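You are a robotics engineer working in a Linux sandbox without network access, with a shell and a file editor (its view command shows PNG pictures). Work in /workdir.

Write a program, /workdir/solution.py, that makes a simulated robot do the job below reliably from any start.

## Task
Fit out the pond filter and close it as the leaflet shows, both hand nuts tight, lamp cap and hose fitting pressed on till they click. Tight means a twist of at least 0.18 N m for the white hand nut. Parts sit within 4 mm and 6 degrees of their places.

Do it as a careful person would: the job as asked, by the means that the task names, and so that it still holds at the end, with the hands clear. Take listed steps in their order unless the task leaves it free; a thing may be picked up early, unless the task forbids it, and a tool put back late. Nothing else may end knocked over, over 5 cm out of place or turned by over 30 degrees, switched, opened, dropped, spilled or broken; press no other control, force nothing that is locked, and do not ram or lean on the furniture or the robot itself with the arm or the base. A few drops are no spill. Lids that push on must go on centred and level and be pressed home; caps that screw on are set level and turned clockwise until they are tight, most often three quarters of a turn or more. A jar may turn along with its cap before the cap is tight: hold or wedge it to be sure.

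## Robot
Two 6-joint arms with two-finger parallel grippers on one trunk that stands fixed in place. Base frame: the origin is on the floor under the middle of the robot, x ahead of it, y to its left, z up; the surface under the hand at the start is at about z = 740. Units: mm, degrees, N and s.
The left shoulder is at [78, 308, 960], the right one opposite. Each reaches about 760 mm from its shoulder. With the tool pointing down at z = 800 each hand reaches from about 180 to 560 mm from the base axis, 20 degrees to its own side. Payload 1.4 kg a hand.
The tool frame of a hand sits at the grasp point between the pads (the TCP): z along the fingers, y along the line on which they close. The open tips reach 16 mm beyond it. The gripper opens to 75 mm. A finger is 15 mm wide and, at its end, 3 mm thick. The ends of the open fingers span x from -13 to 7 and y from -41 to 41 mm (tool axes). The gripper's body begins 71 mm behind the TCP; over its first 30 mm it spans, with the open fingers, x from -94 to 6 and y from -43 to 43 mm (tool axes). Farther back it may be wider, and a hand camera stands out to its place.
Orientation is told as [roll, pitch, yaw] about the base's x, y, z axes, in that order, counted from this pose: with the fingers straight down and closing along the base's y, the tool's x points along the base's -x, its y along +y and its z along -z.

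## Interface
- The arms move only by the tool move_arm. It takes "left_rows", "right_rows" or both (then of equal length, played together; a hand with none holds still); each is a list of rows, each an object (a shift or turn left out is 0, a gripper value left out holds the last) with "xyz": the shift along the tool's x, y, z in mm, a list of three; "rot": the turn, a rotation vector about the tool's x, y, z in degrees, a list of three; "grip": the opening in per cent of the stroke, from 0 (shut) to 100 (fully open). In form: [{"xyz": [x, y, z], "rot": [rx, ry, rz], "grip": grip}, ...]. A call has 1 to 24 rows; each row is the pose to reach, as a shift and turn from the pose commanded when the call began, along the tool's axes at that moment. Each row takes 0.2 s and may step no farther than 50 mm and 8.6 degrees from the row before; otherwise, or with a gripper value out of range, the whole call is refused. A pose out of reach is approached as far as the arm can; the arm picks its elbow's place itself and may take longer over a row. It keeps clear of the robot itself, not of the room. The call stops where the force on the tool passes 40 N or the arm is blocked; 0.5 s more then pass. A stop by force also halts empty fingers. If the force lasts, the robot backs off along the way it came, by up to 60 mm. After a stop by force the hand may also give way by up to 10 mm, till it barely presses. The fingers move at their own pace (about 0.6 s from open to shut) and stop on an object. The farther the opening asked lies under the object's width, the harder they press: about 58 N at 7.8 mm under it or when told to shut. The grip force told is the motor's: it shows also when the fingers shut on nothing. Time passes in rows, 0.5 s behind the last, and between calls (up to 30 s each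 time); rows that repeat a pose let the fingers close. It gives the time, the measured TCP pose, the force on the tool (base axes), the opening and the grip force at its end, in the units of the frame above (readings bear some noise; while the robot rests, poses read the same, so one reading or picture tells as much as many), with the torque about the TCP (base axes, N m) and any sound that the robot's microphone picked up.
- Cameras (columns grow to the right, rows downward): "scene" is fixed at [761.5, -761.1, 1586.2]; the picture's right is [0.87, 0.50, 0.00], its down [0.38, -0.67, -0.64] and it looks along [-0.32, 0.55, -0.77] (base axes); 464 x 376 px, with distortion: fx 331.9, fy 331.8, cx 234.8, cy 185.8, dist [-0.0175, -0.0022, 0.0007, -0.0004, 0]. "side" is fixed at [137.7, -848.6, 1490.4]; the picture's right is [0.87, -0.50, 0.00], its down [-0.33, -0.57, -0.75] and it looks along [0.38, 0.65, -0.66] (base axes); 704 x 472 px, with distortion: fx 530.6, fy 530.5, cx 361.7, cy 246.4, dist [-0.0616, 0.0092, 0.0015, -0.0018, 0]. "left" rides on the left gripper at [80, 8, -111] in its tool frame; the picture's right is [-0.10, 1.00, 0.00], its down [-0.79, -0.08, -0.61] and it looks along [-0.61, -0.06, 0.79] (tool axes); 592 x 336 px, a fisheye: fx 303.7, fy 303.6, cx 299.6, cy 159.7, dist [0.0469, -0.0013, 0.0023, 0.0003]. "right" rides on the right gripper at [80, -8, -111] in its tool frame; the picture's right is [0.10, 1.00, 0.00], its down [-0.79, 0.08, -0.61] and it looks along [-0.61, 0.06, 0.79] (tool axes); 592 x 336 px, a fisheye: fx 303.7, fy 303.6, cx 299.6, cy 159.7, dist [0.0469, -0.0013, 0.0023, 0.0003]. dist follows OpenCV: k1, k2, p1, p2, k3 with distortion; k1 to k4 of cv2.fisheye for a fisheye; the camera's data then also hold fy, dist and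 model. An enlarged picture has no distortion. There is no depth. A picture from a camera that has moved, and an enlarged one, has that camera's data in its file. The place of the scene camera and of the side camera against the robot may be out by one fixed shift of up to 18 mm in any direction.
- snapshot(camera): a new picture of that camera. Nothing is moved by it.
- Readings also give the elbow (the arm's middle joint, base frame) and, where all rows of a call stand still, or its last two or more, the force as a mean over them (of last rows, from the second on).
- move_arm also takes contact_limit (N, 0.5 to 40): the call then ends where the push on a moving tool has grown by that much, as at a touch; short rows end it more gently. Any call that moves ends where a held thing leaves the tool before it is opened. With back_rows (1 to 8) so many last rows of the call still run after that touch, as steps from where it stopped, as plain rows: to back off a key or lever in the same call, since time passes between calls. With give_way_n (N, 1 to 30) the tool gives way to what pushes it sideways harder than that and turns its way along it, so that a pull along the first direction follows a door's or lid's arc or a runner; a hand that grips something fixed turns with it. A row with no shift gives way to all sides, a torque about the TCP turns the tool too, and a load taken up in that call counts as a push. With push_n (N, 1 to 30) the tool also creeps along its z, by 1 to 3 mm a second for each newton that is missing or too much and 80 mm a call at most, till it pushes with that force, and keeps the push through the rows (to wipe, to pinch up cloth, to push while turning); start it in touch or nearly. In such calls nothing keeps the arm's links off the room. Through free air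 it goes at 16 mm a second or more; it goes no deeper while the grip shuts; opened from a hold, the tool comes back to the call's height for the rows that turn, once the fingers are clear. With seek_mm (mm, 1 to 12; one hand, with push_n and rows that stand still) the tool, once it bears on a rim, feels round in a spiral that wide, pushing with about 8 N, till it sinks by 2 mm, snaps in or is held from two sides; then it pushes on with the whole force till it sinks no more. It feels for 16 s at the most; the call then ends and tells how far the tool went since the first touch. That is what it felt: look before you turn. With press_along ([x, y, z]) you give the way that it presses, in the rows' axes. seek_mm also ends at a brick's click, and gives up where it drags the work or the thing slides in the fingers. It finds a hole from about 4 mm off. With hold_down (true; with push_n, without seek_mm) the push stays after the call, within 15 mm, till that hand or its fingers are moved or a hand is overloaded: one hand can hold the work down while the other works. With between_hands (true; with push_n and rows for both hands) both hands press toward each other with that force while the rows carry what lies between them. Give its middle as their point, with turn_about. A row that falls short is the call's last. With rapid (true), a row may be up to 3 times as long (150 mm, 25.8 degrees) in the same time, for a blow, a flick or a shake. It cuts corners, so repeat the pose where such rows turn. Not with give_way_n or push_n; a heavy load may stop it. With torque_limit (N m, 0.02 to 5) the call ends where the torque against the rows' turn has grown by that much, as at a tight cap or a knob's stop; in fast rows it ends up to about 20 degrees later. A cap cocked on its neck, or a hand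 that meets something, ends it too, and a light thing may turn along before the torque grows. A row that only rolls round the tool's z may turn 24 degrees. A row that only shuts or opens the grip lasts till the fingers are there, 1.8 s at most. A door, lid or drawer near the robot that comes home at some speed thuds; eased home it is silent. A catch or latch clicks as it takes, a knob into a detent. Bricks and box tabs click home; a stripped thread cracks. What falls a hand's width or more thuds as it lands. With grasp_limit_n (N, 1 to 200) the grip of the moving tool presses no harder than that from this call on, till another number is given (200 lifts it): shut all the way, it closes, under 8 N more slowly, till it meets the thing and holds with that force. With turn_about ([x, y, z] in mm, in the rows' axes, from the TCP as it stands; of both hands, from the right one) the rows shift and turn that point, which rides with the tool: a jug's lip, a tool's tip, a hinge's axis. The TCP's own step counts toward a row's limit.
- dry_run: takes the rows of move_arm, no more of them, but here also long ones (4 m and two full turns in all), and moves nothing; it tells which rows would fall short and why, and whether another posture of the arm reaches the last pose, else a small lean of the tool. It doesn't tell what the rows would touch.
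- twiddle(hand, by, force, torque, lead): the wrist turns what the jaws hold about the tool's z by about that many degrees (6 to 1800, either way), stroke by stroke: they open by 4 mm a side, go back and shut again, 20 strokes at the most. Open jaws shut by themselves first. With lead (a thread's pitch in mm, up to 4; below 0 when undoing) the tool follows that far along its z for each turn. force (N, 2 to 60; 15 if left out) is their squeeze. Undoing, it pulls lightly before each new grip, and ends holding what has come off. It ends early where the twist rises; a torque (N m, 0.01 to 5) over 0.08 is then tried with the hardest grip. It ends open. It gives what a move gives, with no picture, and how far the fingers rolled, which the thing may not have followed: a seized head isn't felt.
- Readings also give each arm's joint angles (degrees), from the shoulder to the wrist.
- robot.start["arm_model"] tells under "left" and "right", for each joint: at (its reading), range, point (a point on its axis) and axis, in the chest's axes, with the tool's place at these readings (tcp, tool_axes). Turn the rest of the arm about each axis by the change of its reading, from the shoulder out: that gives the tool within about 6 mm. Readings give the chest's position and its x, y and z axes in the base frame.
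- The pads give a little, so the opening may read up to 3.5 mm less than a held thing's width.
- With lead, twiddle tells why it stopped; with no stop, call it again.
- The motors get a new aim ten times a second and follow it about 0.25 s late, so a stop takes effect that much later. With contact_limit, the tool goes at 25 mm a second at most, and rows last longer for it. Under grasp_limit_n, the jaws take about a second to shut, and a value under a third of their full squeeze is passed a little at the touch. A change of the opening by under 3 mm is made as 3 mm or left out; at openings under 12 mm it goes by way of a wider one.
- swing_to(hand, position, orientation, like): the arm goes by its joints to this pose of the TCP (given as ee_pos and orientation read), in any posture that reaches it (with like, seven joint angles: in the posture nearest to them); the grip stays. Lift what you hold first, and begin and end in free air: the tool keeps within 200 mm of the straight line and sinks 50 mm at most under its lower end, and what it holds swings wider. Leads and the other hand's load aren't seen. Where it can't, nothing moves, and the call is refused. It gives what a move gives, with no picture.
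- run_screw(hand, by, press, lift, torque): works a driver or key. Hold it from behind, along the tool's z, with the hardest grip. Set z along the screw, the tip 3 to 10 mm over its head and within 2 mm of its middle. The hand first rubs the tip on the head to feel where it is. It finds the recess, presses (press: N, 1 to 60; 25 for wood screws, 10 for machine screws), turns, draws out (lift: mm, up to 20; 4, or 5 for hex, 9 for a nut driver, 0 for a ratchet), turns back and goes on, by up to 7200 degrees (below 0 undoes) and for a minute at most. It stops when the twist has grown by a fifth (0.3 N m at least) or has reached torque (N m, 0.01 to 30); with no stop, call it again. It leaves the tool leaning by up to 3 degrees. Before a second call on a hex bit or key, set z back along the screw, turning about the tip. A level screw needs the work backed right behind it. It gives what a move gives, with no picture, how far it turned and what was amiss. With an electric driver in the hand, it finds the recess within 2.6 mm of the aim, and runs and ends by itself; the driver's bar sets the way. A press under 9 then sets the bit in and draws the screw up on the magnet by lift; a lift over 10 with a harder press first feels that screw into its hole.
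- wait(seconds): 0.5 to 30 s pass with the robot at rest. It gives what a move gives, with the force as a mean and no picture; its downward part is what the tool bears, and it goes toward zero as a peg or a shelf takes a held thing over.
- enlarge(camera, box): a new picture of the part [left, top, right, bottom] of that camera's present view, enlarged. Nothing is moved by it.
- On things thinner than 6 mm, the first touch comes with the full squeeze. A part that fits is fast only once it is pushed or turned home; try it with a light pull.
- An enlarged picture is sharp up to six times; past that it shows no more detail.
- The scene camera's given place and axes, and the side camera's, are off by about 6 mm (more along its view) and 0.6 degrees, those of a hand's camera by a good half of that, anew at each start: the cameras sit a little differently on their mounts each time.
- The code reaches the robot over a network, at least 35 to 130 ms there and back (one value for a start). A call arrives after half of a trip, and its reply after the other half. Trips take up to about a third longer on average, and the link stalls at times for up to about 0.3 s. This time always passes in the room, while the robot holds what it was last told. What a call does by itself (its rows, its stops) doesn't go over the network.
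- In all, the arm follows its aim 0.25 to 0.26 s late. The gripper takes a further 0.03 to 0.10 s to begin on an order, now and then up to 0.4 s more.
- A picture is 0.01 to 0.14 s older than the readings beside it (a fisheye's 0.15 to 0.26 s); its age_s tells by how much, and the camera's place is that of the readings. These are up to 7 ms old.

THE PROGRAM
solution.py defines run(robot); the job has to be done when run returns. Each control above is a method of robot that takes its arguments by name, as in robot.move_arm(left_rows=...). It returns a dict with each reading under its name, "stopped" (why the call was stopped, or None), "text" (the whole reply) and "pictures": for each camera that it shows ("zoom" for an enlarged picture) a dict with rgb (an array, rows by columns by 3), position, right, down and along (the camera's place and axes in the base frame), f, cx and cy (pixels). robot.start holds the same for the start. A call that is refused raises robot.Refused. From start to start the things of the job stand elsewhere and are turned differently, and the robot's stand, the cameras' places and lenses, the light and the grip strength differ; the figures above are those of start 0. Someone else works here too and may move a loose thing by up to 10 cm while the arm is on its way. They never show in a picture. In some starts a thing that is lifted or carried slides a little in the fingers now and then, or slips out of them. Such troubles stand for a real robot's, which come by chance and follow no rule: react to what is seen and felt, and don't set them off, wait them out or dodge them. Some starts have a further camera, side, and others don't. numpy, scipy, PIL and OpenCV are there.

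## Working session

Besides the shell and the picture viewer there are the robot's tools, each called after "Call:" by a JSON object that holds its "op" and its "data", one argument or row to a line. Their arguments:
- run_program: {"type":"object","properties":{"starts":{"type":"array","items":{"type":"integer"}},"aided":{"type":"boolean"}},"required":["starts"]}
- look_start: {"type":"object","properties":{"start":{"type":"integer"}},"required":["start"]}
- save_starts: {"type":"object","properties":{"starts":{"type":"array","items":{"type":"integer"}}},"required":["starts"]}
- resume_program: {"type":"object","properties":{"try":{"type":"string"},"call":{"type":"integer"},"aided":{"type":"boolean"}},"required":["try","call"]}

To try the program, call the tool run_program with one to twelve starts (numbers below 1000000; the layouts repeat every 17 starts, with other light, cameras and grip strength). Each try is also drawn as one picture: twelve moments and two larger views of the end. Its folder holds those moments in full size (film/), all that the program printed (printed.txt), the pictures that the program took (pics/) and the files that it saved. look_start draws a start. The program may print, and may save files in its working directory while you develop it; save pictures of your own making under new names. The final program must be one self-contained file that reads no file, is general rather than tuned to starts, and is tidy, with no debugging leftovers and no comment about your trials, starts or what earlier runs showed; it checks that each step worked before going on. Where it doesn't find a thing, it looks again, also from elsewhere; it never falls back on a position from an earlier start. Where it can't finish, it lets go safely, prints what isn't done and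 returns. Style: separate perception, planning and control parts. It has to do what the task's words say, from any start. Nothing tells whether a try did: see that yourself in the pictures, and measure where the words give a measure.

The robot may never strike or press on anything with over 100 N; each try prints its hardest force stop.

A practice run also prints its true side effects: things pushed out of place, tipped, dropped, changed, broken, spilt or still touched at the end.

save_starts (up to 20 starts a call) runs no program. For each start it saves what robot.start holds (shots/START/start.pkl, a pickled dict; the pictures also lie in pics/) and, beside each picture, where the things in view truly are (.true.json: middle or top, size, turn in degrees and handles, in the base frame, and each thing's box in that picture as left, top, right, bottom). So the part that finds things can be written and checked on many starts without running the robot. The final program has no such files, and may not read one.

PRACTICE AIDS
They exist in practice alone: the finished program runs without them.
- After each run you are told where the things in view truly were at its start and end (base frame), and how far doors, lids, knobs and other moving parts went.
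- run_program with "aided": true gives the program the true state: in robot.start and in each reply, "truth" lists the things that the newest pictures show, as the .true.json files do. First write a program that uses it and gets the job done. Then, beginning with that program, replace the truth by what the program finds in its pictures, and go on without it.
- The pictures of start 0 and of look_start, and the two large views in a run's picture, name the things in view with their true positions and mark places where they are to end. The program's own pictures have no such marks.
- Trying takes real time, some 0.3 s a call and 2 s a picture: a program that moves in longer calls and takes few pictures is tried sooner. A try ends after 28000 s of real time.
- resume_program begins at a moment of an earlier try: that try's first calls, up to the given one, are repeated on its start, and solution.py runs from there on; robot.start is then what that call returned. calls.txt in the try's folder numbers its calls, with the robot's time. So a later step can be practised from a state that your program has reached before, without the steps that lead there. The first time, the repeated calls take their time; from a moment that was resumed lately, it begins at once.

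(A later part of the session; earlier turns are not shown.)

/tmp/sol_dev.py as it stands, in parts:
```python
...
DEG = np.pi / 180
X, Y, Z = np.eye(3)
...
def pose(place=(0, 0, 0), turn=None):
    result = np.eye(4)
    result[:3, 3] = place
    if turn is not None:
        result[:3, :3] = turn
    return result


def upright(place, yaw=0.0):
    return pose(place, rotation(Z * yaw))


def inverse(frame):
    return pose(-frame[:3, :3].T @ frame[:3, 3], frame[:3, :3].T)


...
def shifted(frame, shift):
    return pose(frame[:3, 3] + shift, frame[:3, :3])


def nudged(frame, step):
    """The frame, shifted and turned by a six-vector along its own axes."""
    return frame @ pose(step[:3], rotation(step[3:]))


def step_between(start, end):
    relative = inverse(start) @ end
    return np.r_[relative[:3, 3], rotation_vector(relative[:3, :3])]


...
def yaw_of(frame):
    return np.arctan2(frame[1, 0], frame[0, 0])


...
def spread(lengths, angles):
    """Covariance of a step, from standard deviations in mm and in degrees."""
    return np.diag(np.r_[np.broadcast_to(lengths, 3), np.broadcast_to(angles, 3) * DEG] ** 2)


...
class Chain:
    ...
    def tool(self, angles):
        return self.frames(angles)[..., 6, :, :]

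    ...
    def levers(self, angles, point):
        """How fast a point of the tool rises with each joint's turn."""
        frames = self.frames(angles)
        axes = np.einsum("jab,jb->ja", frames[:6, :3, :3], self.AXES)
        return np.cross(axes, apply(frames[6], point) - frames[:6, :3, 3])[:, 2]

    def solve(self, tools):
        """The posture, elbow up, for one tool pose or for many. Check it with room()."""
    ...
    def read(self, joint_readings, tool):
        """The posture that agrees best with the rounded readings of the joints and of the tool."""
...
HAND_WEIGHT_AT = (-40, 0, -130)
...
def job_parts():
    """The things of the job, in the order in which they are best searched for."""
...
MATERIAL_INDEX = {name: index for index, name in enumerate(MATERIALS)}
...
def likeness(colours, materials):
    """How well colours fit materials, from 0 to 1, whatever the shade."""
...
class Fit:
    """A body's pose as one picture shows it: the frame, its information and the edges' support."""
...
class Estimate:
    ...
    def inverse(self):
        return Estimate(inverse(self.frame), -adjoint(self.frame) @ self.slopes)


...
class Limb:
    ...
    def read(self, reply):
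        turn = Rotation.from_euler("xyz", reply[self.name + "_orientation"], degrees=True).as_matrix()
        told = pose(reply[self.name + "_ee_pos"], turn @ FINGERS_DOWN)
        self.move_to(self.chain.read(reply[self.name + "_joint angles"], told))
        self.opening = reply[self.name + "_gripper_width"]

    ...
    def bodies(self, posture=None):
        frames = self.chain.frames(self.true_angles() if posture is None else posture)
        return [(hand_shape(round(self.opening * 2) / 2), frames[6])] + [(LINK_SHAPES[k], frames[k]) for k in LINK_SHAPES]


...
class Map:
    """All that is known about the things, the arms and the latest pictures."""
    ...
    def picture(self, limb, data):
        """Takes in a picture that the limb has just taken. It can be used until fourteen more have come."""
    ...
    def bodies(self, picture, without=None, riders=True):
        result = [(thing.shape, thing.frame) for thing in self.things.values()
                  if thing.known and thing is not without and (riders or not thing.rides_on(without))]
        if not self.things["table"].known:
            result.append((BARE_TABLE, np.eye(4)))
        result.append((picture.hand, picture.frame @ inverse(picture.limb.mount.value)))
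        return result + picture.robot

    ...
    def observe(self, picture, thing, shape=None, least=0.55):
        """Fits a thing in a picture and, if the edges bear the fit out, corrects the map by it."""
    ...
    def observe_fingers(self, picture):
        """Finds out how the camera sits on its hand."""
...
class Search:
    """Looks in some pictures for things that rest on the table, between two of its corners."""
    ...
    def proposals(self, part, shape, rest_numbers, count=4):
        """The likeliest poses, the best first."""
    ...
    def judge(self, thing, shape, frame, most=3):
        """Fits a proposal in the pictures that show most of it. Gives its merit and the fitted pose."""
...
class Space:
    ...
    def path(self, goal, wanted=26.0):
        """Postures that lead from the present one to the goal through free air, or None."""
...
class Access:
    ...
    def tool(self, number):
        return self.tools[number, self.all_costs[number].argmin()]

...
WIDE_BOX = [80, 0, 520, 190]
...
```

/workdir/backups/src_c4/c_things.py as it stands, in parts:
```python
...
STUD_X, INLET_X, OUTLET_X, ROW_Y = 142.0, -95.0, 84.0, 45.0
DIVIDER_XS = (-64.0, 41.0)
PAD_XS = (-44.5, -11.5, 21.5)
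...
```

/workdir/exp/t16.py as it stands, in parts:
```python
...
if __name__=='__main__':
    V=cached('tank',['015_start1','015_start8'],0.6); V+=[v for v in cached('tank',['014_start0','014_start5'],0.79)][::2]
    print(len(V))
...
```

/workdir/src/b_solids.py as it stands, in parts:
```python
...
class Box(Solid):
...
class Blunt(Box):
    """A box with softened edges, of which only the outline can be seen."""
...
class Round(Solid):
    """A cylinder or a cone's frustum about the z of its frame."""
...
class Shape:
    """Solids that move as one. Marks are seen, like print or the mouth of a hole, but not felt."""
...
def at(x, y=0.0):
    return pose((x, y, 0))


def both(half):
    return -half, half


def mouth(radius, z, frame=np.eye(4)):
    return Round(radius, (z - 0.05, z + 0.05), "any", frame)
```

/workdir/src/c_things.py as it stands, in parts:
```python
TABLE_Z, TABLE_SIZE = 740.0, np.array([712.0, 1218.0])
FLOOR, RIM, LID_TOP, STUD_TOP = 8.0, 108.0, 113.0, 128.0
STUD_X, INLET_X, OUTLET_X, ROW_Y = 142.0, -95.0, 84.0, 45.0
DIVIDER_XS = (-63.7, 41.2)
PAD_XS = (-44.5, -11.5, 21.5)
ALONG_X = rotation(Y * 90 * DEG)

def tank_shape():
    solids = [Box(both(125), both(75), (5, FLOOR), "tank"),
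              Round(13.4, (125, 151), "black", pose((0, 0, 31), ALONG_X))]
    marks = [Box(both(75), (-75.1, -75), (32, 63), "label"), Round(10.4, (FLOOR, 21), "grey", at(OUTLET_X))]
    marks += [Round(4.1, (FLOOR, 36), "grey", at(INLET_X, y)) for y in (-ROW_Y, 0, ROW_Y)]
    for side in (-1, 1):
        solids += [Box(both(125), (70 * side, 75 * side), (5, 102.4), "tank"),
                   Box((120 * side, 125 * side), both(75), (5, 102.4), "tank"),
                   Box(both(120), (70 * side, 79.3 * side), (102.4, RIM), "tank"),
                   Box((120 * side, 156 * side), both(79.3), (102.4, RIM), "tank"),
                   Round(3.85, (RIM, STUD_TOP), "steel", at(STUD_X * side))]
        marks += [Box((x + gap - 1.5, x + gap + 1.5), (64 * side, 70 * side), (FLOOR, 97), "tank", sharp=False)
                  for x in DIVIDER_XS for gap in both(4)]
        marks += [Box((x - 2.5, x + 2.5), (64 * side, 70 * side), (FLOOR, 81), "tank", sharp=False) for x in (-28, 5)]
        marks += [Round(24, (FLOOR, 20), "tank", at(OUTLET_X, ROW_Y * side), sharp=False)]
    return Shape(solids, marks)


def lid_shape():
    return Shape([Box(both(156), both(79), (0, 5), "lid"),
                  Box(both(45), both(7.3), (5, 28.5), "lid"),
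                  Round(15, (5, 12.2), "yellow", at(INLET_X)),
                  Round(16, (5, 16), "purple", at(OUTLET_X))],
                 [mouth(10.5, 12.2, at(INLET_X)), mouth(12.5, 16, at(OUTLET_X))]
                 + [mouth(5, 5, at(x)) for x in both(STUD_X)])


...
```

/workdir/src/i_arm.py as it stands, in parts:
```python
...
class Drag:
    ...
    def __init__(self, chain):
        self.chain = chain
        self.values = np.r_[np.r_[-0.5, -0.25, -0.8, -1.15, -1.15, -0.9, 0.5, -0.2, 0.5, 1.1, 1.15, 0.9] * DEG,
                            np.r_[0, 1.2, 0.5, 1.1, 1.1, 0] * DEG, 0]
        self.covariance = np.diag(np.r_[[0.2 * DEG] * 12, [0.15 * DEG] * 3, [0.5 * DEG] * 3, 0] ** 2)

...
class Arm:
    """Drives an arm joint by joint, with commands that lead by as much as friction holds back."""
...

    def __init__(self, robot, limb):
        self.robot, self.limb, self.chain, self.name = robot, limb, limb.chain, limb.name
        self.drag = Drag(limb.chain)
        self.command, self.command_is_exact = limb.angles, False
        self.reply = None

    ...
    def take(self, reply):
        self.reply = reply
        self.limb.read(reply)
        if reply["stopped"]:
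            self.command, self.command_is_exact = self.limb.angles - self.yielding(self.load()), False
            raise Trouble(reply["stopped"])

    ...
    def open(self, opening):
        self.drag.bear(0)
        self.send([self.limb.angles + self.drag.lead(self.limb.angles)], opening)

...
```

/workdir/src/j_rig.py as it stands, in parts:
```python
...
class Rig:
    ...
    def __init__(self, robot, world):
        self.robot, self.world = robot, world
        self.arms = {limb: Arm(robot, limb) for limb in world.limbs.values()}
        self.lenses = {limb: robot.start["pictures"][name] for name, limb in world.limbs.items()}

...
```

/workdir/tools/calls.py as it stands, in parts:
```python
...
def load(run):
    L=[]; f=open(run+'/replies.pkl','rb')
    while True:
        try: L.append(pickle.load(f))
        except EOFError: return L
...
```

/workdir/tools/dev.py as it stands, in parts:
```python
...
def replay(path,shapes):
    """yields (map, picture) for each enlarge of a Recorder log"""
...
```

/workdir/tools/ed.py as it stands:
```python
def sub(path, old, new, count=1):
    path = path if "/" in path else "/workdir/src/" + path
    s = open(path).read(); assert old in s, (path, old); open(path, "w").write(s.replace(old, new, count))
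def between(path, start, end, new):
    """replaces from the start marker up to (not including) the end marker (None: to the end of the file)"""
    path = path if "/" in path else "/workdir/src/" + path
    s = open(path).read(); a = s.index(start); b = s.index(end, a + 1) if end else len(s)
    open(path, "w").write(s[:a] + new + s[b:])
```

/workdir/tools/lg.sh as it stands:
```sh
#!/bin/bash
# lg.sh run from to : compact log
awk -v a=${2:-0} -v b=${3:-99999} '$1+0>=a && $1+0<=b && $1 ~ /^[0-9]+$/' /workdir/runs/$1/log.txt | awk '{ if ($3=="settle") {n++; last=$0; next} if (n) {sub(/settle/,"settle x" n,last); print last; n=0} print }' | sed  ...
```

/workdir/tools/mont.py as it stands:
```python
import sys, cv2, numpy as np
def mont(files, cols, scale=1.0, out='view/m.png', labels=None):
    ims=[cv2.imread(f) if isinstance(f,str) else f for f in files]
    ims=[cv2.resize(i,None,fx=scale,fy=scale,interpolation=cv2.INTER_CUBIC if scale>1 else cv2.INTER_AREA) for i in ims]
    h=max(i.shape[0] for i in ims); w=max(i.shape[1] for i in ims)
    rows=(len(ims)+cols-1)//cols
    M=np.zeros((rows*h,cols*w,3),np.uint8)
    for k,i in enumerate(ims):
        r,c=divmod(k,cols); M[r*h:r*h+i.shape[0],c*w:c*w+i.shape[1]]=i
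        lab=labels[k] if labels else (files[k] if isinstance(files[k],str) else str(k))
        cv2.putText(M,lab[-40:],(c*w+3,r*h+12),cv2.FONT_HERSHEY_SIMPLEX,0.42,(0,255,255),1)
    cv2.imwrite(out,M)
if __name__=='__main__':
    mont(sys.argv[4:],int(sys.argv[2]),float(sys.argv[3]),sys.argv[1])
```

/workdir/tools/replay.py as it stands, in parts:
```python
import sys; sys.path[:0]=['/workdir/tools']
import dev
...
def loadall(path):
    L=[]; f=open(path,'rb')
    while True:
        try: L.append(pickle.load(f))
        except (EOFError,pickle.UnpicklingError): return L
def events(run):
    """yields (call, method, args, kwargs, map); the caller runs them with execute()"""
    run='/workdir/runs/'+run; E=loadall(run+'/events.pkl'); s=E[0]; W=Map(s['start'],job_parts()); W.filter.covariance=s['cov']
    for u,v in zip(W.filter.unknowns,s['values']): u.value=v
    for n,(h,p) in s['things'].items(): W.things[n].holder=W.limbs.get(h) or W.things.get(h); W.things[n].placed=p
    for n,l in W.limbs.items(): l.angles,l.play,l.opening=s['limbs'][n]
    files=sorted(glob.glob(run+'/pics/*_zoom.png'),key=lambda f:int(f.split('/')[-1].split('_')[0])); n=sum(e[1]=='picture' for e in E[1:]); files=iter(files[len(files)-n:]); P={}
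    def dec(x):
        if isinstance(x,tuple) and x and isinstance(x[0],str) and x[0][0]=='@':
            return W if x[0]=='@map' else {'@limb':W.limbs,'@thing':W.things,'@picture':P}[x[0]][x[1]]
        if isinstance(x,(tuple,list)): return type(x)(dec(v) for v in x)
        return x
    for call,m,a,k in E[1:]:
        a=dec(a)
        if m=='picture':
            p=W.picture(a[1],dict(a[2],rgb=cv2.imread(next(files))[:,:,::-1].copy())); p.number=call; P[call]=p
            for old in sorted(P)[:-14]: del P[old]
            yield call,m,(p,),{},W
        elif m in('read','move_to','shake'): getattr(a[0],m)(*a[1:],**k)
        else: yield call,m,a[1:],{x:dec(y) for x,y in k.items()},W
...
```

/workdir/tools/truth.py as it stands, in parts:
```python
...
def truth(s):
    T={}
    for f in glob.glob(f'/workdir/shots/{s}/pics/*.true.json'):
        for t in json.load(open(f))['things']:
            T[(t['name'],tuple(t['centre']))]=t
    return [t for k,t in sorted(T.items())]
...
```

```bash
cd /workdir; cat > /tmp/e.py <<'EOF'
import sys; sys.path.insert(0,'/workdir/tools')
from ed import *
sub('c_things.py','8.0, 108.0, 113.0, 128.0','8.0, 109.5, 114.5, 128.0')
sub('c_things.py','DIVIDER_XS = (-63.7, 41.2)','DIVIDER_XS = (-64.0, 41.0)')
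between('c_things.py','def tank_shape','def lid_shape','''def tank_shape():
    solids = [Box(both(125), both(75), (5.2, FLOOR), "tank"),
              Round(13.6, (125, 151), "black", pose((0, 0, 31.2), ALONG_X))]
    marks = [Box(both(75.1), (-75.1, -75), zs, material) for zs, material in (((32, 62), "label"), ((62, 82), "any"))]
    marks += [Round(10.5, (FLOOR, 21.2), "grey", at(OUTLET_X))]
    marks += [Round(radii, zs, "grey", at(INLET_X, y))
              for radii, zs in ((4.05, (FLOOR, 34.6)), ((4.05, 1.85), (34.6, 40.4))) for y in (-ROW_Y, 0, ROW_Y)]
    for side in (-1, 1):
        solids += [Box(both(125), (70 * side, 75 * side), (5.2, 108), "tank"),
                   Box((120 * side, 125 * side), both(75), (5.2, 108), "tank"),
                   Blunt(both(155.9), (72 * side, 78.9 * side), (102.7, 109.2), "tank"),
                   Blunt((122 * side, 155.9 * side), both(78.9), (102.7, 109.2), "tank"),
                   Round(4, (109.2, 127.7), "steel", at(STUD_X * side))]
        ribs = [(x + 4 * way, 1.65, 96) for x in DIVIDER_XS for way in (-1, 1)] + [(-28, 2.6, 80), (5, 2.6, 80)]
        marks += [Box((x - half, x + half), (64.1 * side, 72 * side), (FLOOR, top), "tank") for x, half, top in ribs]
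        marks += [Round(23.9, (FLOOR, 20), "tank", at(OUTLET_X, ROW_Y * side)), mouth(21.4, 20, at(OUTLET_X, ROW_Y * side))]
    return Shape(solids, marks)


''')
EOF
python /tmp/e.py; python tools/replay.py 015_start1 | cut -c1-80 | awk 'NR%2==1' | head -30;  python tools/replay.py 014_start5 | grep tank
```

```text
27 l tank sup 0.93 mer 0.93 n 586  [0.8 0.1 0.1] [-0.5 -0.2  0.2]
31 l tank sup 0.87 mer 0.87 n 541  [ 3.1 -1.3 -0.4] [-0.4 -0.2  0. ]
35 l tank sup 0.93 mer 0.93 n 587  [1.4 1.6 1.7] [ 0.  -0.3  0.1]
39 l tank sup 0.86 mer 0.86 n 588  [ 2.8  1.8 -0.1] [-0.  -0.2 -0. ]
42 l tank sup 0.94 mer 0.94 n 521  [3.2 0.3 0.6] [-0.1 -0.5  0.1]
46 l tank sup 0.85 mer 0.85 n 506  [ 0.1  0.  -0. ] [-0.1  0.1  0.2]
50 l tank sup 0.93 mer 0.93 n 596  [-0.7  0.7 -1.7] [-0.1  0.2  0. ]
54 l tank sup 0.87 mer 0.87 n 520  [ 1.5 -1.1  0.4] [-0.1 -0.2  0. ]
58 l tank sup 0.92 mer 0.92 n 587  [0.5 0.7 1.9] [ 0.  -0.2  0. ]
62 l tank sup 0.88 mer 0.88 n 532  [ 1.1 -1.   0. ] [-0.1 -0.1  0. ]
65 l tank sup 0.94 mer 0.94 n 610  [ 1.3 -0.8  1.3] [-0.1 -0.3  0.1]
68 l tank sup 0.86 mer 0.86 n 540  [ 0.7  0.5 -0.3] [ 0.  -0.1  0. ]
73 r tank sup 0.89 mer 0.89 n 581  [-2.2 -0.  -0.2] [ 0.2  0.7 -0.2]
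77 r tank sup 0.97 mer 0.97 n 567  [-4.3 -1.3 -1.1] [-0.   0.5  0.2]
81 r tank sup 0.97 mer 0.97 n 594  [-2.5  1.1  0.7] [0.3 0.2 0.1]
85 r tank sup 0.95 mer 0.95 n 459  [-2.5 -1.7 -0.3] [-0.   0.1  0.2]
89 r tank sup 0.98 mer 0.98 n 597  [-1.7  1.5  0.7] [0.3 0.1 0. ]
93 r tank sup 0.96 mer 0.96 n 449  [-2.  -1.5 -0.3] [-0.1  0.1  0.2]
97 r tank sup 0.98 mer 0.98 n 598  [-0.6  1.   0.7] [ 0.2  0.1 -0. ]
101 r tank sup 0.96 mer 0.96 n 367  [-0.8 -1.9 -0.4] [-0.2  0.1 -0.1]
105 r tank sup 0.97 mer 0.97 n 623  [-1.3  0.4  0.2] [0.1 0.1 0. ]
109 r tank sup 0.96 mer 0.96 n 375  [-0.9 -1.5 -0.5] [-0.2  0.1 -0. ]
113 r tank sup 0.98 mer 0.98 n 596  [-0.8  0.9  0.5] [ 0.1  0.1 -0. ]
117 r tank sup 0.95 mer 0.95 n 456  [-0.9 -1.1 -0.2] [-0.1  0.   0.1]
121 r lid sup 0.95 mer 0.95 n 579  [-1.2 -0.8 -0.6] [ 0.1  0.1 -0.2]
124 r lid sup 0.97 mer 0.97 n 630  [ 0.4 -1.8  0.8] [-0.  -0.1 -0.3]
127 r lid sup 0.99 mer 0.99 n 616  [-1.  -1.4 -0.7] [-0.2  0.2 -0.1]
130 r lid sup 0.97 mer 0.97 n 625  [ 0.  -1.1  0.1] [ 0.  -0.  -0.2]
133 r lid sup 0.98 mer 0.98 n 623  [-1.3 -1.1 -0.6] [-0.2  0.2 -0.1]
37 l tank sup 0.92 mer 0.92 n 679  [-1.9 -1.2 -0.8] [-0.1  0.   0.1]
38 r tank sup 0.94 mer 0.94 n 360  [-3.9 -2.1  1.4] [0.  0.5 0.2]
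40 l tank sup 0.92 mer 0.92 n 674  [0.6 0.6 1.4] [ 0.2 -0.2  0.1]
41 r tank sup 0.94 mer 0.94 n 325  [-0.2 -0.4 -0.8] [ 0.  0. -0.]
45 l tank sup 0.93 mer 0.93 n 649  [-0.9  0.5 -0.4] [ 0.1  0.2 -0.1]
46 r tank sup 0.95 mer 0.95 n 419  [ 0.3 -1.2 -1.1] [-0.1 -0.   0. ]
50 l tank sup 0.94 mer 0.94 n 631  [-0.7  0.6  0.2] [0.1 0.1 0. ]
51 r tank sup 0.68 mer 0.68 n 406  [-0.4 -0.3 -0.4] [ 0. -0.  0.]
55 l tank sup 0.95 mer 0.95 n 632  [ 0.9 -0.   0.4] [ 0.1  0.  -0.1]
56 r tank sup 0.68 mer 0.68 n 435  [-0.2 -0.5 -0.5] [ 0.  -0.   0.2]
61 l tank sup 0.94 mer 0.94 n 631  [0.3 0.1 0.6] [ 0.  -0.1  0. ]
62 r tank sup 0.67 mer 0.67 n 441  [ 0.1 -0.9 -0.7] [ 0.  -0.   0.2]
76 l tank sup 0.95 mer 0.95 n 604  [-1.2  2.3  1.4] [-0.   0.1  0. ]
77 r tank sup 0.37 mer 0.37 n 460  [-0.1  0.3  0.3] [-0.  0. -0.]
81 l tank sup 0.90 mer 0.90 n 505  [-1.2  2.   0.8] [ 0.2  0.  -0. ]
82 r tank sup 0.37 mer 0.37 n 477  [0.1 0.2 0.3] [-0.  -0.  -0.1]
```

```bash
cd /workdir; python - <<'EOF'
import sys; sys.path[:0]=['/workdir/tools']
from calls import *
L=load('runs/014_start5')
for i in (35,36,38,39,41,42,46,48,51,53,56,60,62,65,70,75,77,79,82):
    n,k,r=L[i]
    print(i,n,r.get('time_s'),r.get('right_ee_pos'),r.get('right_joint angles'),[ (np.round(p['position'],1)) for p in r['pictures'].values()] if n=='enlarge' else '')
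print(L[38][2].keys())
EOF
```

```text
35 move_arm 83.6 [271.0, -380.8, 1051.5] [-21.1, -11.8, 0.0, 97.8, 80.4, 82.3, -30.0] 
36 move_arm 89.1 [413.2, -54.1, 933.3] [21.8, 19.8, 0.0, 100.3, 36.3, 42.0, -63.1] 
38 enlarge None None None [array([ 430.2, -189.9,  938.4])]
39 move_arm 91.7 [413.8, -53.8, 934.1] [21.8, 19.8, 0.0, 100.1, 36.3, 42.0, -63.1] 
41 enlarge None None None [array([ 430.5, -189.7,  938.8])]
42 move_arm 93.9 [414.0, -53.7, 934.4] [21.8, 19.8, 0.0, 100.1, 36.3, 42.0, -63.1] 
46 enlarge None None None [array([ 431.3, -189.4,  939.4])]
48 move_arm 102.3 [415.1, -53.3, 935.7] [21.8, 19.8, 0.0, 99.9, 36.3, 42.0, -63.1] 
51 enlarge None None None [array([ 431.9, -189.2,  940.4])]
53 move_arm 108.8 [415.3, -53.0, 936.3] [21.8, 19.7, 0.0, 99.8, 36.3, 42.0, -63.2] 
56 enlarge None None None [array([ 432.4, -189. ,  941. ])]
60 move_arm 118.5 [416.1, -52.8, 937.4] [21.8, 19.7, 0.0, 99.6, 36.3, 42.0, -63.2] 
62 enlarge None None None [array([ 433.1, -188.8,  941.5])]
65 move_arm 124.0 [416.8, -52.6, 937.7] [21.8, 19.7, 0.0, 99.5, 36.3, 42.0, -63.2] 
70 move_arm 133.6 [417.0, -52.6, 938.5] [21.8, 19.7, 0.0, 99.4, 36.3, 42.0, -63.2] 
75 move_arm 142.3 [417.6, -52.2, 939.0] [21.8, 19.7, 0.0, 99.3, 36.3, 42.0, -63.2] 
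77 enlarge None None None [array([ 434.4, -188.3,  943.1])]
79 move_arm 145.6 [417.7, -52.2, 939.2] [21.8, 19.7, 0.0, 99.3, 36.3, 42.0, -63.2] 
82 enlarge None None None [array([ 434.7, -188.2,  943.4])]
dict_keys(['stopped', 'text', '3.09 times; it has an f, cx and cy of its own', 'pictures'])
```

```bash
cd /workdir; cat > /tmp/e.py <<'EOF'
import sys; sys.path.insert(0,'/workdir/tools')
from ed import *
sub('i_arm.py','''    def __init__(self, robot, limb):
        self.robot, self.limb, self.chain, self.name = robot, limb, limb.chain, limb.name''','''    def __init__(self, robot, world, limb):
        self.robot, self.world, self.limb, self.chain, self.name = robot, world, limb, limb.chain, limb.name''')
sub('i_arm.py','''        self.limb.read(reply)
''','''        for limb in self.world.limbs.values():
            limb.read(reply)
''')
sub('j_rig.py','Arm(robot, limb)','Arm(robot, world, limb)')
EOF
python /tmp/e.py; cat > exp/t17.py <<'EOF'
import sys; sys.path[:0]=['/workdir/tools']
from replay import *
# free camera poses against the tank, with the readings
def collect(gen,W,out):
    tank=W.things['tank']
    for p in gen:
        if not tank.known: continue
        f=Fit(p,tank.shape,tank.frame,spread(3,0.7),W.bodies(p,tank))
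        if f.support>0.8 and f.count>250:
            out.append((p.limb.name,p.limb.angles.copy(),p.limb.play.copy(),inverse(f.frame)@p.frame,f.information.copy(),p.told.copy()))
            W.observe(p,tank)
D={}
for s in (3,8):
    run='006_start%d'%s
    W,gen=replay('runs/%s/log.pkl'%run,job_parts()); t=json.load(open(glob.glob('shots/%d/pics/*.true.json'%s)[0])) if False else None
    from truth import *
    print([k for k in dir() if 'truth' in k.lower()]); break
EOF
cat tools/truth.py; sed -n 1,30p exp/t11.py; python - <<'EOF'
import pickle
for s in (3,8):
    L=pickle.load(open('/workdir/runs/006_start%d/log.pkl'%s,'rb')); print(len(L),[ (k.get('camera'),k.get('box')) for n,k,r in L[1:] if n=='enlarge'][::6], type(L[0]))
EOF
```

```text
import json,glob,pickle,numpy as np
def truth(s):
    T={}
    for f in glob.glob(f'/workdir/shots/{s}/pics/*.true.json'):
        for t in json.load(open(f))['things']:
            T[(t['name'],tuple(t['centre']))]=t
    return [t for k,t in sorted(T.items())]
def start(s): return pickle.load(open(f'/workdir/shots/{s}/start.pkl','rb'))
import sys; sys.path[:0]=['/workdir/tools']
from dev import *
from truth import truth
parts=job_parts()
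def errors(W,s):
    T=W.things; A=[];B=[];Y=[]
    for t in truth(s):
        kind=[w for w in t['name'].split() if w in('tank','lid','pad','cartridge','divider','lamp','brush','standpipe','nut')][0]
        c=[u for n,u in T.items() if kind in n and 'cap' not in n and u.known and (kind not in('pad','cartridge','divider') or t['name'].split()[0] in n)]
        if not c: continue
        u=min(c,key=lambda u:np.linalg.norm(u.frame[:2,3]-t['centre'][:2])); A.append(complex(*u.frame[:2,3])); B.append(complex(*t['centre'][:2]))
        Y.append(wrapped((yaw_of(u.frame)-t['yaw']*DEG)*u.part.symmetry)/max(1,u.part.symmetry)/DEG)
    A,B=np.array(A),np.array(B); d=(A-B).mean(); A-=A.mean(); B-=B.mean(); r=np.angle(A@B.conj())
    return 'gauge %.0f mm %.1f deg, resid max %.1f, yaw max %.1f'%(abs(d),r/DEG,abs(A-B*np.exp(1j*r)).max(),abs(np.array(Y)).max())
def test(s):
    t0=time.time(); W,gen=replay(f'runs/008_start{s}/log.pkl',parts); P=list(gen); [W.observe_fingers(p) for p in P]; T=W.things
    for n,p in IN_RACK.items(): W.put(T[n],pose(p),spread(.7,(.3,1.5,.3)) if 'div' in n else spread((.7,.7,.3),(.7,.7,0)),T['rack'])
    chart(W,P)
    print(s,'t %.0f'%(time.time()-t0),errors(W,s),'flip',T['tank'].flip,'table',T['table'].frame[:2,3].round(),'missing',[n for n,t in T.items() if not t.known])
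    print('   ',' '.join('%s %s'%(n[:8],'/'.join('%d'%(100*m) for m in sorted(t.merits)[::-1][:2])) for n,t in T.items() if hasattr(t,'merits')), 'fit z %.1f'%T['hose fitting'].frame[2,2])
    return W,P
if __name__=='__main__':
    for s in sys.argv[1:] or range(9): W,P=test(int(s))
    mont([overlay_map(W,p) for p in P],5,0.66,labels=['']*10)Traceback (most recent call last):
  File "<stdin>", line 3, in <module>
ValueError: too many values to unpack (expected 3)
```

```bash
cd /workdir; cat > exp/t17.py <<'EOF'
import sys; sys.path[:0]=['/workdir/tools']
from replay import *
def collect(run):
    L=loadall('runs/%s/replies.pkl'%run); s=pickle.load(open(sorted(glob.glob('runs/%s/state_*.pkl'%run),key=lambda f:int(f.split('_')[-1][:-4]))[-1],'rb'))
    W=Map(L[0][2],job_parts()); W.filter.covariance=s['cov']
    for u,v in zip(W.filter.unknowns,s['values']): u.value=v
    for n,(h,p) in s['things'].items(): W.things[n].holder=W.limbs.get(h) or W.things.get(h); W.things[n].placed=p
    files=iter(sorted(glob.glob('runs/'+run+'/pics/*_zoom.png'))); out=[]; tank=W.things['tank']; seen=None
    for n,k,r in L[1:]:
        if n=='enlarge':
            f=next(files); l=W.limbs[k['camera']]
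            if seen is not None and np.allclose(seen,l.angles,atol=2e-3): continue
            seen=l.angles; p=W.picture(l,dict(r['pictures']['zoom'],rgb=cv2.imread(f)[:,:,::-1].copy()))
            fit=Fit(p,tank.shape,tank.frame,spread(4,1),W.bodies(p,tank)); fit=Fit(p,tank.shape,fit.frame,spread(4,1),W.bodies(p,tank))
            if fit.support>0.8 and fit.count>300: out.append((l.name,l.angles.copy(),l.play.copy(),inverse(p.frame)@fit.frame,fit.information.copy()))
        else:
            for l in W.limbs.values():
                if l.name+'_rows' in k and len(k[l.name+'_rows'])>7:
                    pass
                l.read(r)
    return W,out
from scipy.optimize import least_squares
for run in ('015_start1','015_start8'):
    W,D=collect(run); T0=W.things['tank'].frame; print(run,len(D))
    def predict(l,q,play,x,terms):
        e=x['off'].copy(); ch=l.chain
        if 'sag' in terms: e+=x['sag']*ch.levers(q,HAND_WEIGHT_AT)/300
        if 'play' in terms: e+=x['play']*play
        if 'gear' in terms: e+=x['gear']*(q-np.array([0,.2,0,.9,0,0]))
        if 'links' in terms: ch=copy.copy(ch); ch.links=ch.links+np.c_[x['links'],np.zeros((6,2))]*57*[[0],[0],[1],[1],[0],[0]]+np.c_[np.zeros((6,2)),x['links']]*57*[[0],[1],[0],[0],[0],[0]]
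        F=ch.tool(q+e)@nudged(l.mount.value,x['mount']*np.r_[[57]*3,[1]*3])
        if 'base' in terms: F=shifted(F,x['base'][:3]*57)
        return F
    SD=dict(off=2,mount=2,sag=1,play=.15,gear=1,links=2,base=3)
    for terms in ((),('sag',),('play',),('sag','play'),('sag','play','gear'),('sag','play','links'),('sag','play','base')):
        keys=['off','mount',*terms]; sd=np.repeat([SD[k] for k in keys]*2,6)*DEG
        def res(v,raw=False):
            T=T0@upright((v[0],v[1],0),v[2]/100); X=(v[3:]*sd).reshape(2,-1,6); R=[]
            for n,q,play,view,info in D:
                l=W.limbs[n]; s=step_between(view,inverse(predict(l,q,play,dict(zip(keys,X[int(n=='right')])),terms))@T)
                if raw: R.append(s/np.r_[1,1,1,DEG,DEG,DEG]); continue
                C=np.linalg.inv(info+1e-6*np.eye(6))+spread(.3,.08); R.append(np.linalg.solve(np.linalg.cholesky(C),s))
            return np.array(R) if raw else np.r_[np.ravel(R),v[3:],v[:3]/20]
        r=least_squares(res,np.zeros(3+len(sd))); X=(r.x[3:]*sd).reshape(2,-1,6)/DEG
        print(terms,'cost %.0f'%(2*r.cost),'rms',np.sqrt((res(r.x,True)**2).mean(0)),X[:,-1].round(2).tolist())
EOF
time python exp/t17.py
```

```text
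015_start1 33
() cost 546 rms [1.   0.42 0.85 0.21 0.2  0.09] [[0.9, 5.52, -3.44, -0.02, -0.32, 0.39], [-0.57, 1.84, -1.4, 0.09, 0.04, -0.17]]
('sag',) cost 401 rms [0.79 0.28 0.64 0.13 0.18 0.08] [[-0.0, -0.58, 0.49, -1.36, -2.17, -0.0], [-0.0, -0.38, -0.61, -0.76, -2.97, 0.02]]
('play',) cost 479 rms [0.93 0.41 0.81 0.19 0.19 0.09] [[0.04, -0.03, -0.06, -0.05, 0.11, -0.02], [-0.07, -0.02, -0.01, 0.0, -0.01, -0.03]]
('sag', 'play') cost 360 rms [0.69 0.31 0.63 0.12 0.17 0.08] [[0.04, -0.06, -0.07, -0.02, 0.08, -0.05], [-0.04, -0.03, -0.01, 0.05, -0.01, -0.02]]
('sag', 'play', 'gear') cost 330 rms [0.7  0.3  0.62 0.11 0.17 0.08] [[-0.02, 0.1, 0.03, -0.28, -0.44, 0.12], [0.01, -0.34, -0.05, -0.08, -0.39, -0.01]]
('sag', 'play', 'links') cost 350 rms [0.67 0.3  0.6  0.12 0.17 0.08] [[-0.0, -0.09, 1.68, 0.36, -0.0, 0.0], [0.0, -0.01, -0.86, 0.08, 0.0, 0.0]]
('sag', 'play', 'base') cost 350 rms [0.65 0.31 0.63 0.12 0.17 0.08] [[-0.26, -1.05, 1.17, 0.0, -0.0, 0.0], [0.27, 1.04, -1.38, 0.0, 0.0, 0.0]]
015_start8 0
() cost 0 rms nan [[0.0, 0.0, 0.0, 0.0, 0.0, 0.0], [0.0, 0.0, 0.0, 0.0, 0.0, 0.0]]
('sag',) cost 0 rms nan [[0.0, 0.0, 0.0, 0.0, 0.0, 0.0], [0.0, 0.0, 0.0, 0.0, 0.0, 0.0]]
('play',) cost 0 rms nan [[0.0, 0.0, 0.0, 0.0, 0.0, 0.0], [0.0, 0.0, 0.0, 0.0, 0.0, 0.0]]
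('sag', 'play') cost 0 rms nan [[0.0, 0.0, 0.0, 0.0, 0.0, 0.0], [0.0, 0.0, 0.0, 0.0, 0.0, 0.0]]
('sag', 'play', 'gear') cost 0 rms nan [[0.0, 0.0, 0.0, 0.0, 0.0, 0.0], [0.0, 0.0, 0.0, 0.0, 0.0, 0.0]]
('sag', 'play', 'links') cost 0 rms nan [[0.0, 0.0, 0.0, 0.0, 0.0, 0.0], [0.0, 0.0, 0.0, 0.0, 0.0, 0.0]]
('sag', 'play', 'base') cost 0 rms nan [[0.0, 0.0, 0.0, 0.0, 0.0, 0.0], [0.0, 0.0, 0.0, 0.0, 0.0, 0.0]]/workdir/exp/t17.py:45: RuntimeWarning: Mean of empty slice.
  print(terms,'cost %.0f'%(2*r.cost),'rms',np.sqrt((res(r.x,True)**2).mean(0)),X[:,-1].round(2).tolist())
numpy/_core/_methods.py:144: RuntimeWarning: invalid value encountered in scalar divide
  ret = ret.dtype.type(ret / rcount)

real	1m22.193s
user	1m23.425s
sys	0m0.273s
```

```bash
cd /workdir; tools/lg.sh 015_start8 0 60 150 | cut -d' ' -f2,5- | head -12; cd runs; python ../tools/mont.py ../view/m.png 3 0.7 $(ls 015_start8/ov/*.jpg | sed -n '1~8p' | head -6)
```

```text
24 BEGIN photos cpu 21
26 l tank sup 0.20 mer 0.15 n 563 [-0.3 -4.1 7.2] [-0.6 -0.2 -0.1]
27 l tank sup 0.10 mer 0.09 n 396 [-1.2 -0.4 0.7] [-0.1 0.1 -0.1]
30 l tank sup 0.36 mer 0.30 n 560 [ -4.5 -10.4 6.4] [-1.4 0.3 0.1]
31 l tank sup 0.33 mer 0.33 n 485 [ 2.7 -9.1 9.4] [-1.4 -0.2 0.6]
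33 l tank sup 0.30 mer 0.25 n 464 [ 4.7 -4.3 8.2] [-0.8 -0.2 0.5]
34 l tank sup 0.28 mer 0.19 n 304 [ -0.4 8. -11.8] [0.9 0.4 0.1]
36 l tank sup 0.38 mer 0.32 n 571 [ -5.7 -12.1 7.2] [-1.6 0.2 0. ]
37 l tank sup 0.11 mer 0.09 n 382 [-2.6 -3.1 0.7] [-0.3 -0.1 -0.1]
39 l tank sup 0.20 mer 0.15 n 559 [ 2.5 -4.4 8.6] [-0.7 -0.5 -0. ]
40 l tank sup 0.10 mer 0.10 n 337 [ 3.4 -3.2 5.4] [-0.5 -0.5 0.1]
43 l tank sup 0.37 mer 0.31 n 558 [ -4.4 -11. 7.4] [-1.5 0.2 0.1]
```

View /workdir/view/m.png

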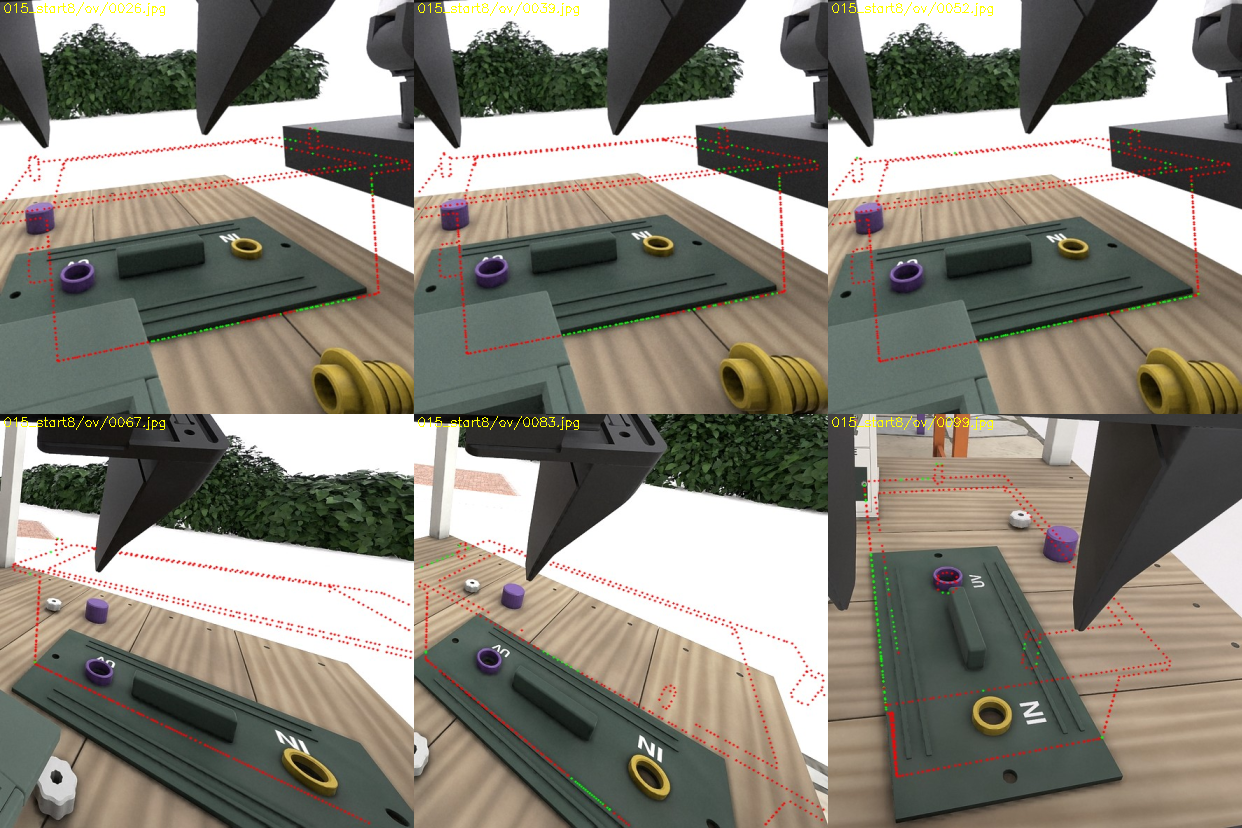

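```bash
cd /workdir; cat >> tools/replay.py <<'EOF'
EOF
cat > exp/t18.py <<'EOF'
import sys; sys.path[:0]=['/workdir/tools']
from replay import *
import os
from truth import truth
def survey(run):
    """map and pictures of a run's survey"""
    path='/workdir/runs/'+run
    if os.path.exists(path+'/log.pkl'):
        W,gen=dev.replay(path+'/log.pkl',job_parts()); P=[]
        for p in gen: P.append(p); W.observe_fingers(p)
        return W,P
    L=loadall(path+'/replies.pkl'); W=Map(L[0][2],job_parts()); P=[]; files=iter(sorted(glob.glob(path+'/pics/*_zoom.png')))
    for n,k,r in L[1:]:
        if n=='enlarge':
            if k['box']!=WIDE_BOX or len(P)==10: break
            P.append(W.picture(W.limbs[k['camera']],dict(r['pictures']['zoom'],rgb=cv2.imread(next(files))[:,:,::-1].copy()))); W.observe_fingers(P[-1])
        else:
            for l in W.limbs.values(): l.read(r)
    return W,P
if __name__=='__main__':
  for run in sys.argv[1:]:
    W,P=survey(run); tank=W.things['tank']; t=[t for t in truth(int(run.split('start')[1])%17) if 'tank' in t['name']][0]; print(run,t['centre'],t['yaw'])
    greens=[likeness(p.rgb[::8,::8],MATERIAL_INDEX['tank']).mean() for p in P]
    for k in np.argsort(greens)[::-1][:5]:
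        t0=time.time(); S=Search(W,[P[k]]); J=[S.judge(tank,tank.shape,f) for f in S.proposals(tank.part,tank.shape,(0,))]
        m,f=max(J,key=lambda e:e[0],default=(0,np.eye(4))); S.pictures=P
        print('  ',k,'%.2f'%greens[k],'%.2f'%m,f[:2,3].round(),round(yaw_of(f)/DEG),'all %.2f'%S.judge(tank,tank.shape,f,5)[0],'%.1fs'%(time.time()-t0))
EOF
python exp/t18.py 015_start8 015_start1 008_start8 008_start3 008_start6
```

```text
015_start8 [523.0, 46.0, 804.0] 93.0
   6 0.33 0.40 [ 411. -291.] 1 all 0.38 1.8s
   2 0.31 0.87 [525.  34.] 92 all 0.85 1.9s
   8 0.27 0.85 [547.  48.] 91 all 0.84 2.0s
   1 0.23 0.84 [522.  34.] 93 all 0.85 1.9s
   7 0.21 0.91 [539.  58.] 91 all 0.83 1.9s
015_start1 [472.0, -8.0, 804.0] -80.0
   6 0.33 0.85 [483.  -5.] -82 all 0.84 2.0s
   8 0.31 0.88 [488.  -6.] -82 all 0.84 2.2s
   7 0.30 0.93 [482.  -0.] -82 all 0.84 2.1s
   2 0.29 0.79 [453.   2.] -77 all 0.84 2.0s
   9 0.25 0.25 [ 522. -216.] 87 all 0.25 1.7s
008_start8 [523.0, 46.0, 804.0] 93.0
   6 0.33 0.88 [538.  53.] 92 all 0.83 1.9s
   2 0.29 0.89 [525.  35.] 93 all 0.85 2.0s
   8 0.27 0.84 [547.  49.] 91 all 0.83 1.9s
   1 0.23 0.80 [522.  34.] 93 all 0.85 1.9s
   9 0.22 0.55 [ 500. -296.] 2 all 0.35 1.6s
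008_start3 [421.0, 44.0, 804.0] -99.0
   2 0.35 0.66 [410.  49.] 81 all 0.67 2.2s
   6 0.33 0.84 [419.  52.] -98 all 0.85 2.0s
   8 0.30 0.82 [422.  44.] -98 all 0.85 2.0s
   7 0.30 0.92 [424.  47.] -98 all 0.85 2.0s
   3 0.25 0.84 [407.  43.] -100 all 0.85 2.1s
008_start6 [481.0, -54.0, 804.0] -91.0
   6 0.34 0.84 [478. -48.] -89 all 0.87 2.1s
   8 0.32 0.84 [475. -58.] -89 all 0.87 2.1s
   7 0.30 0.92 [484. -56.] -89 all 0.87 2.1s
   9 0.26 0.24 [ 457. -249.] 92 all 0.28 1.7s
   2 0.23 0.87 [466. -54.] -94 all 0.87 2.0s
```

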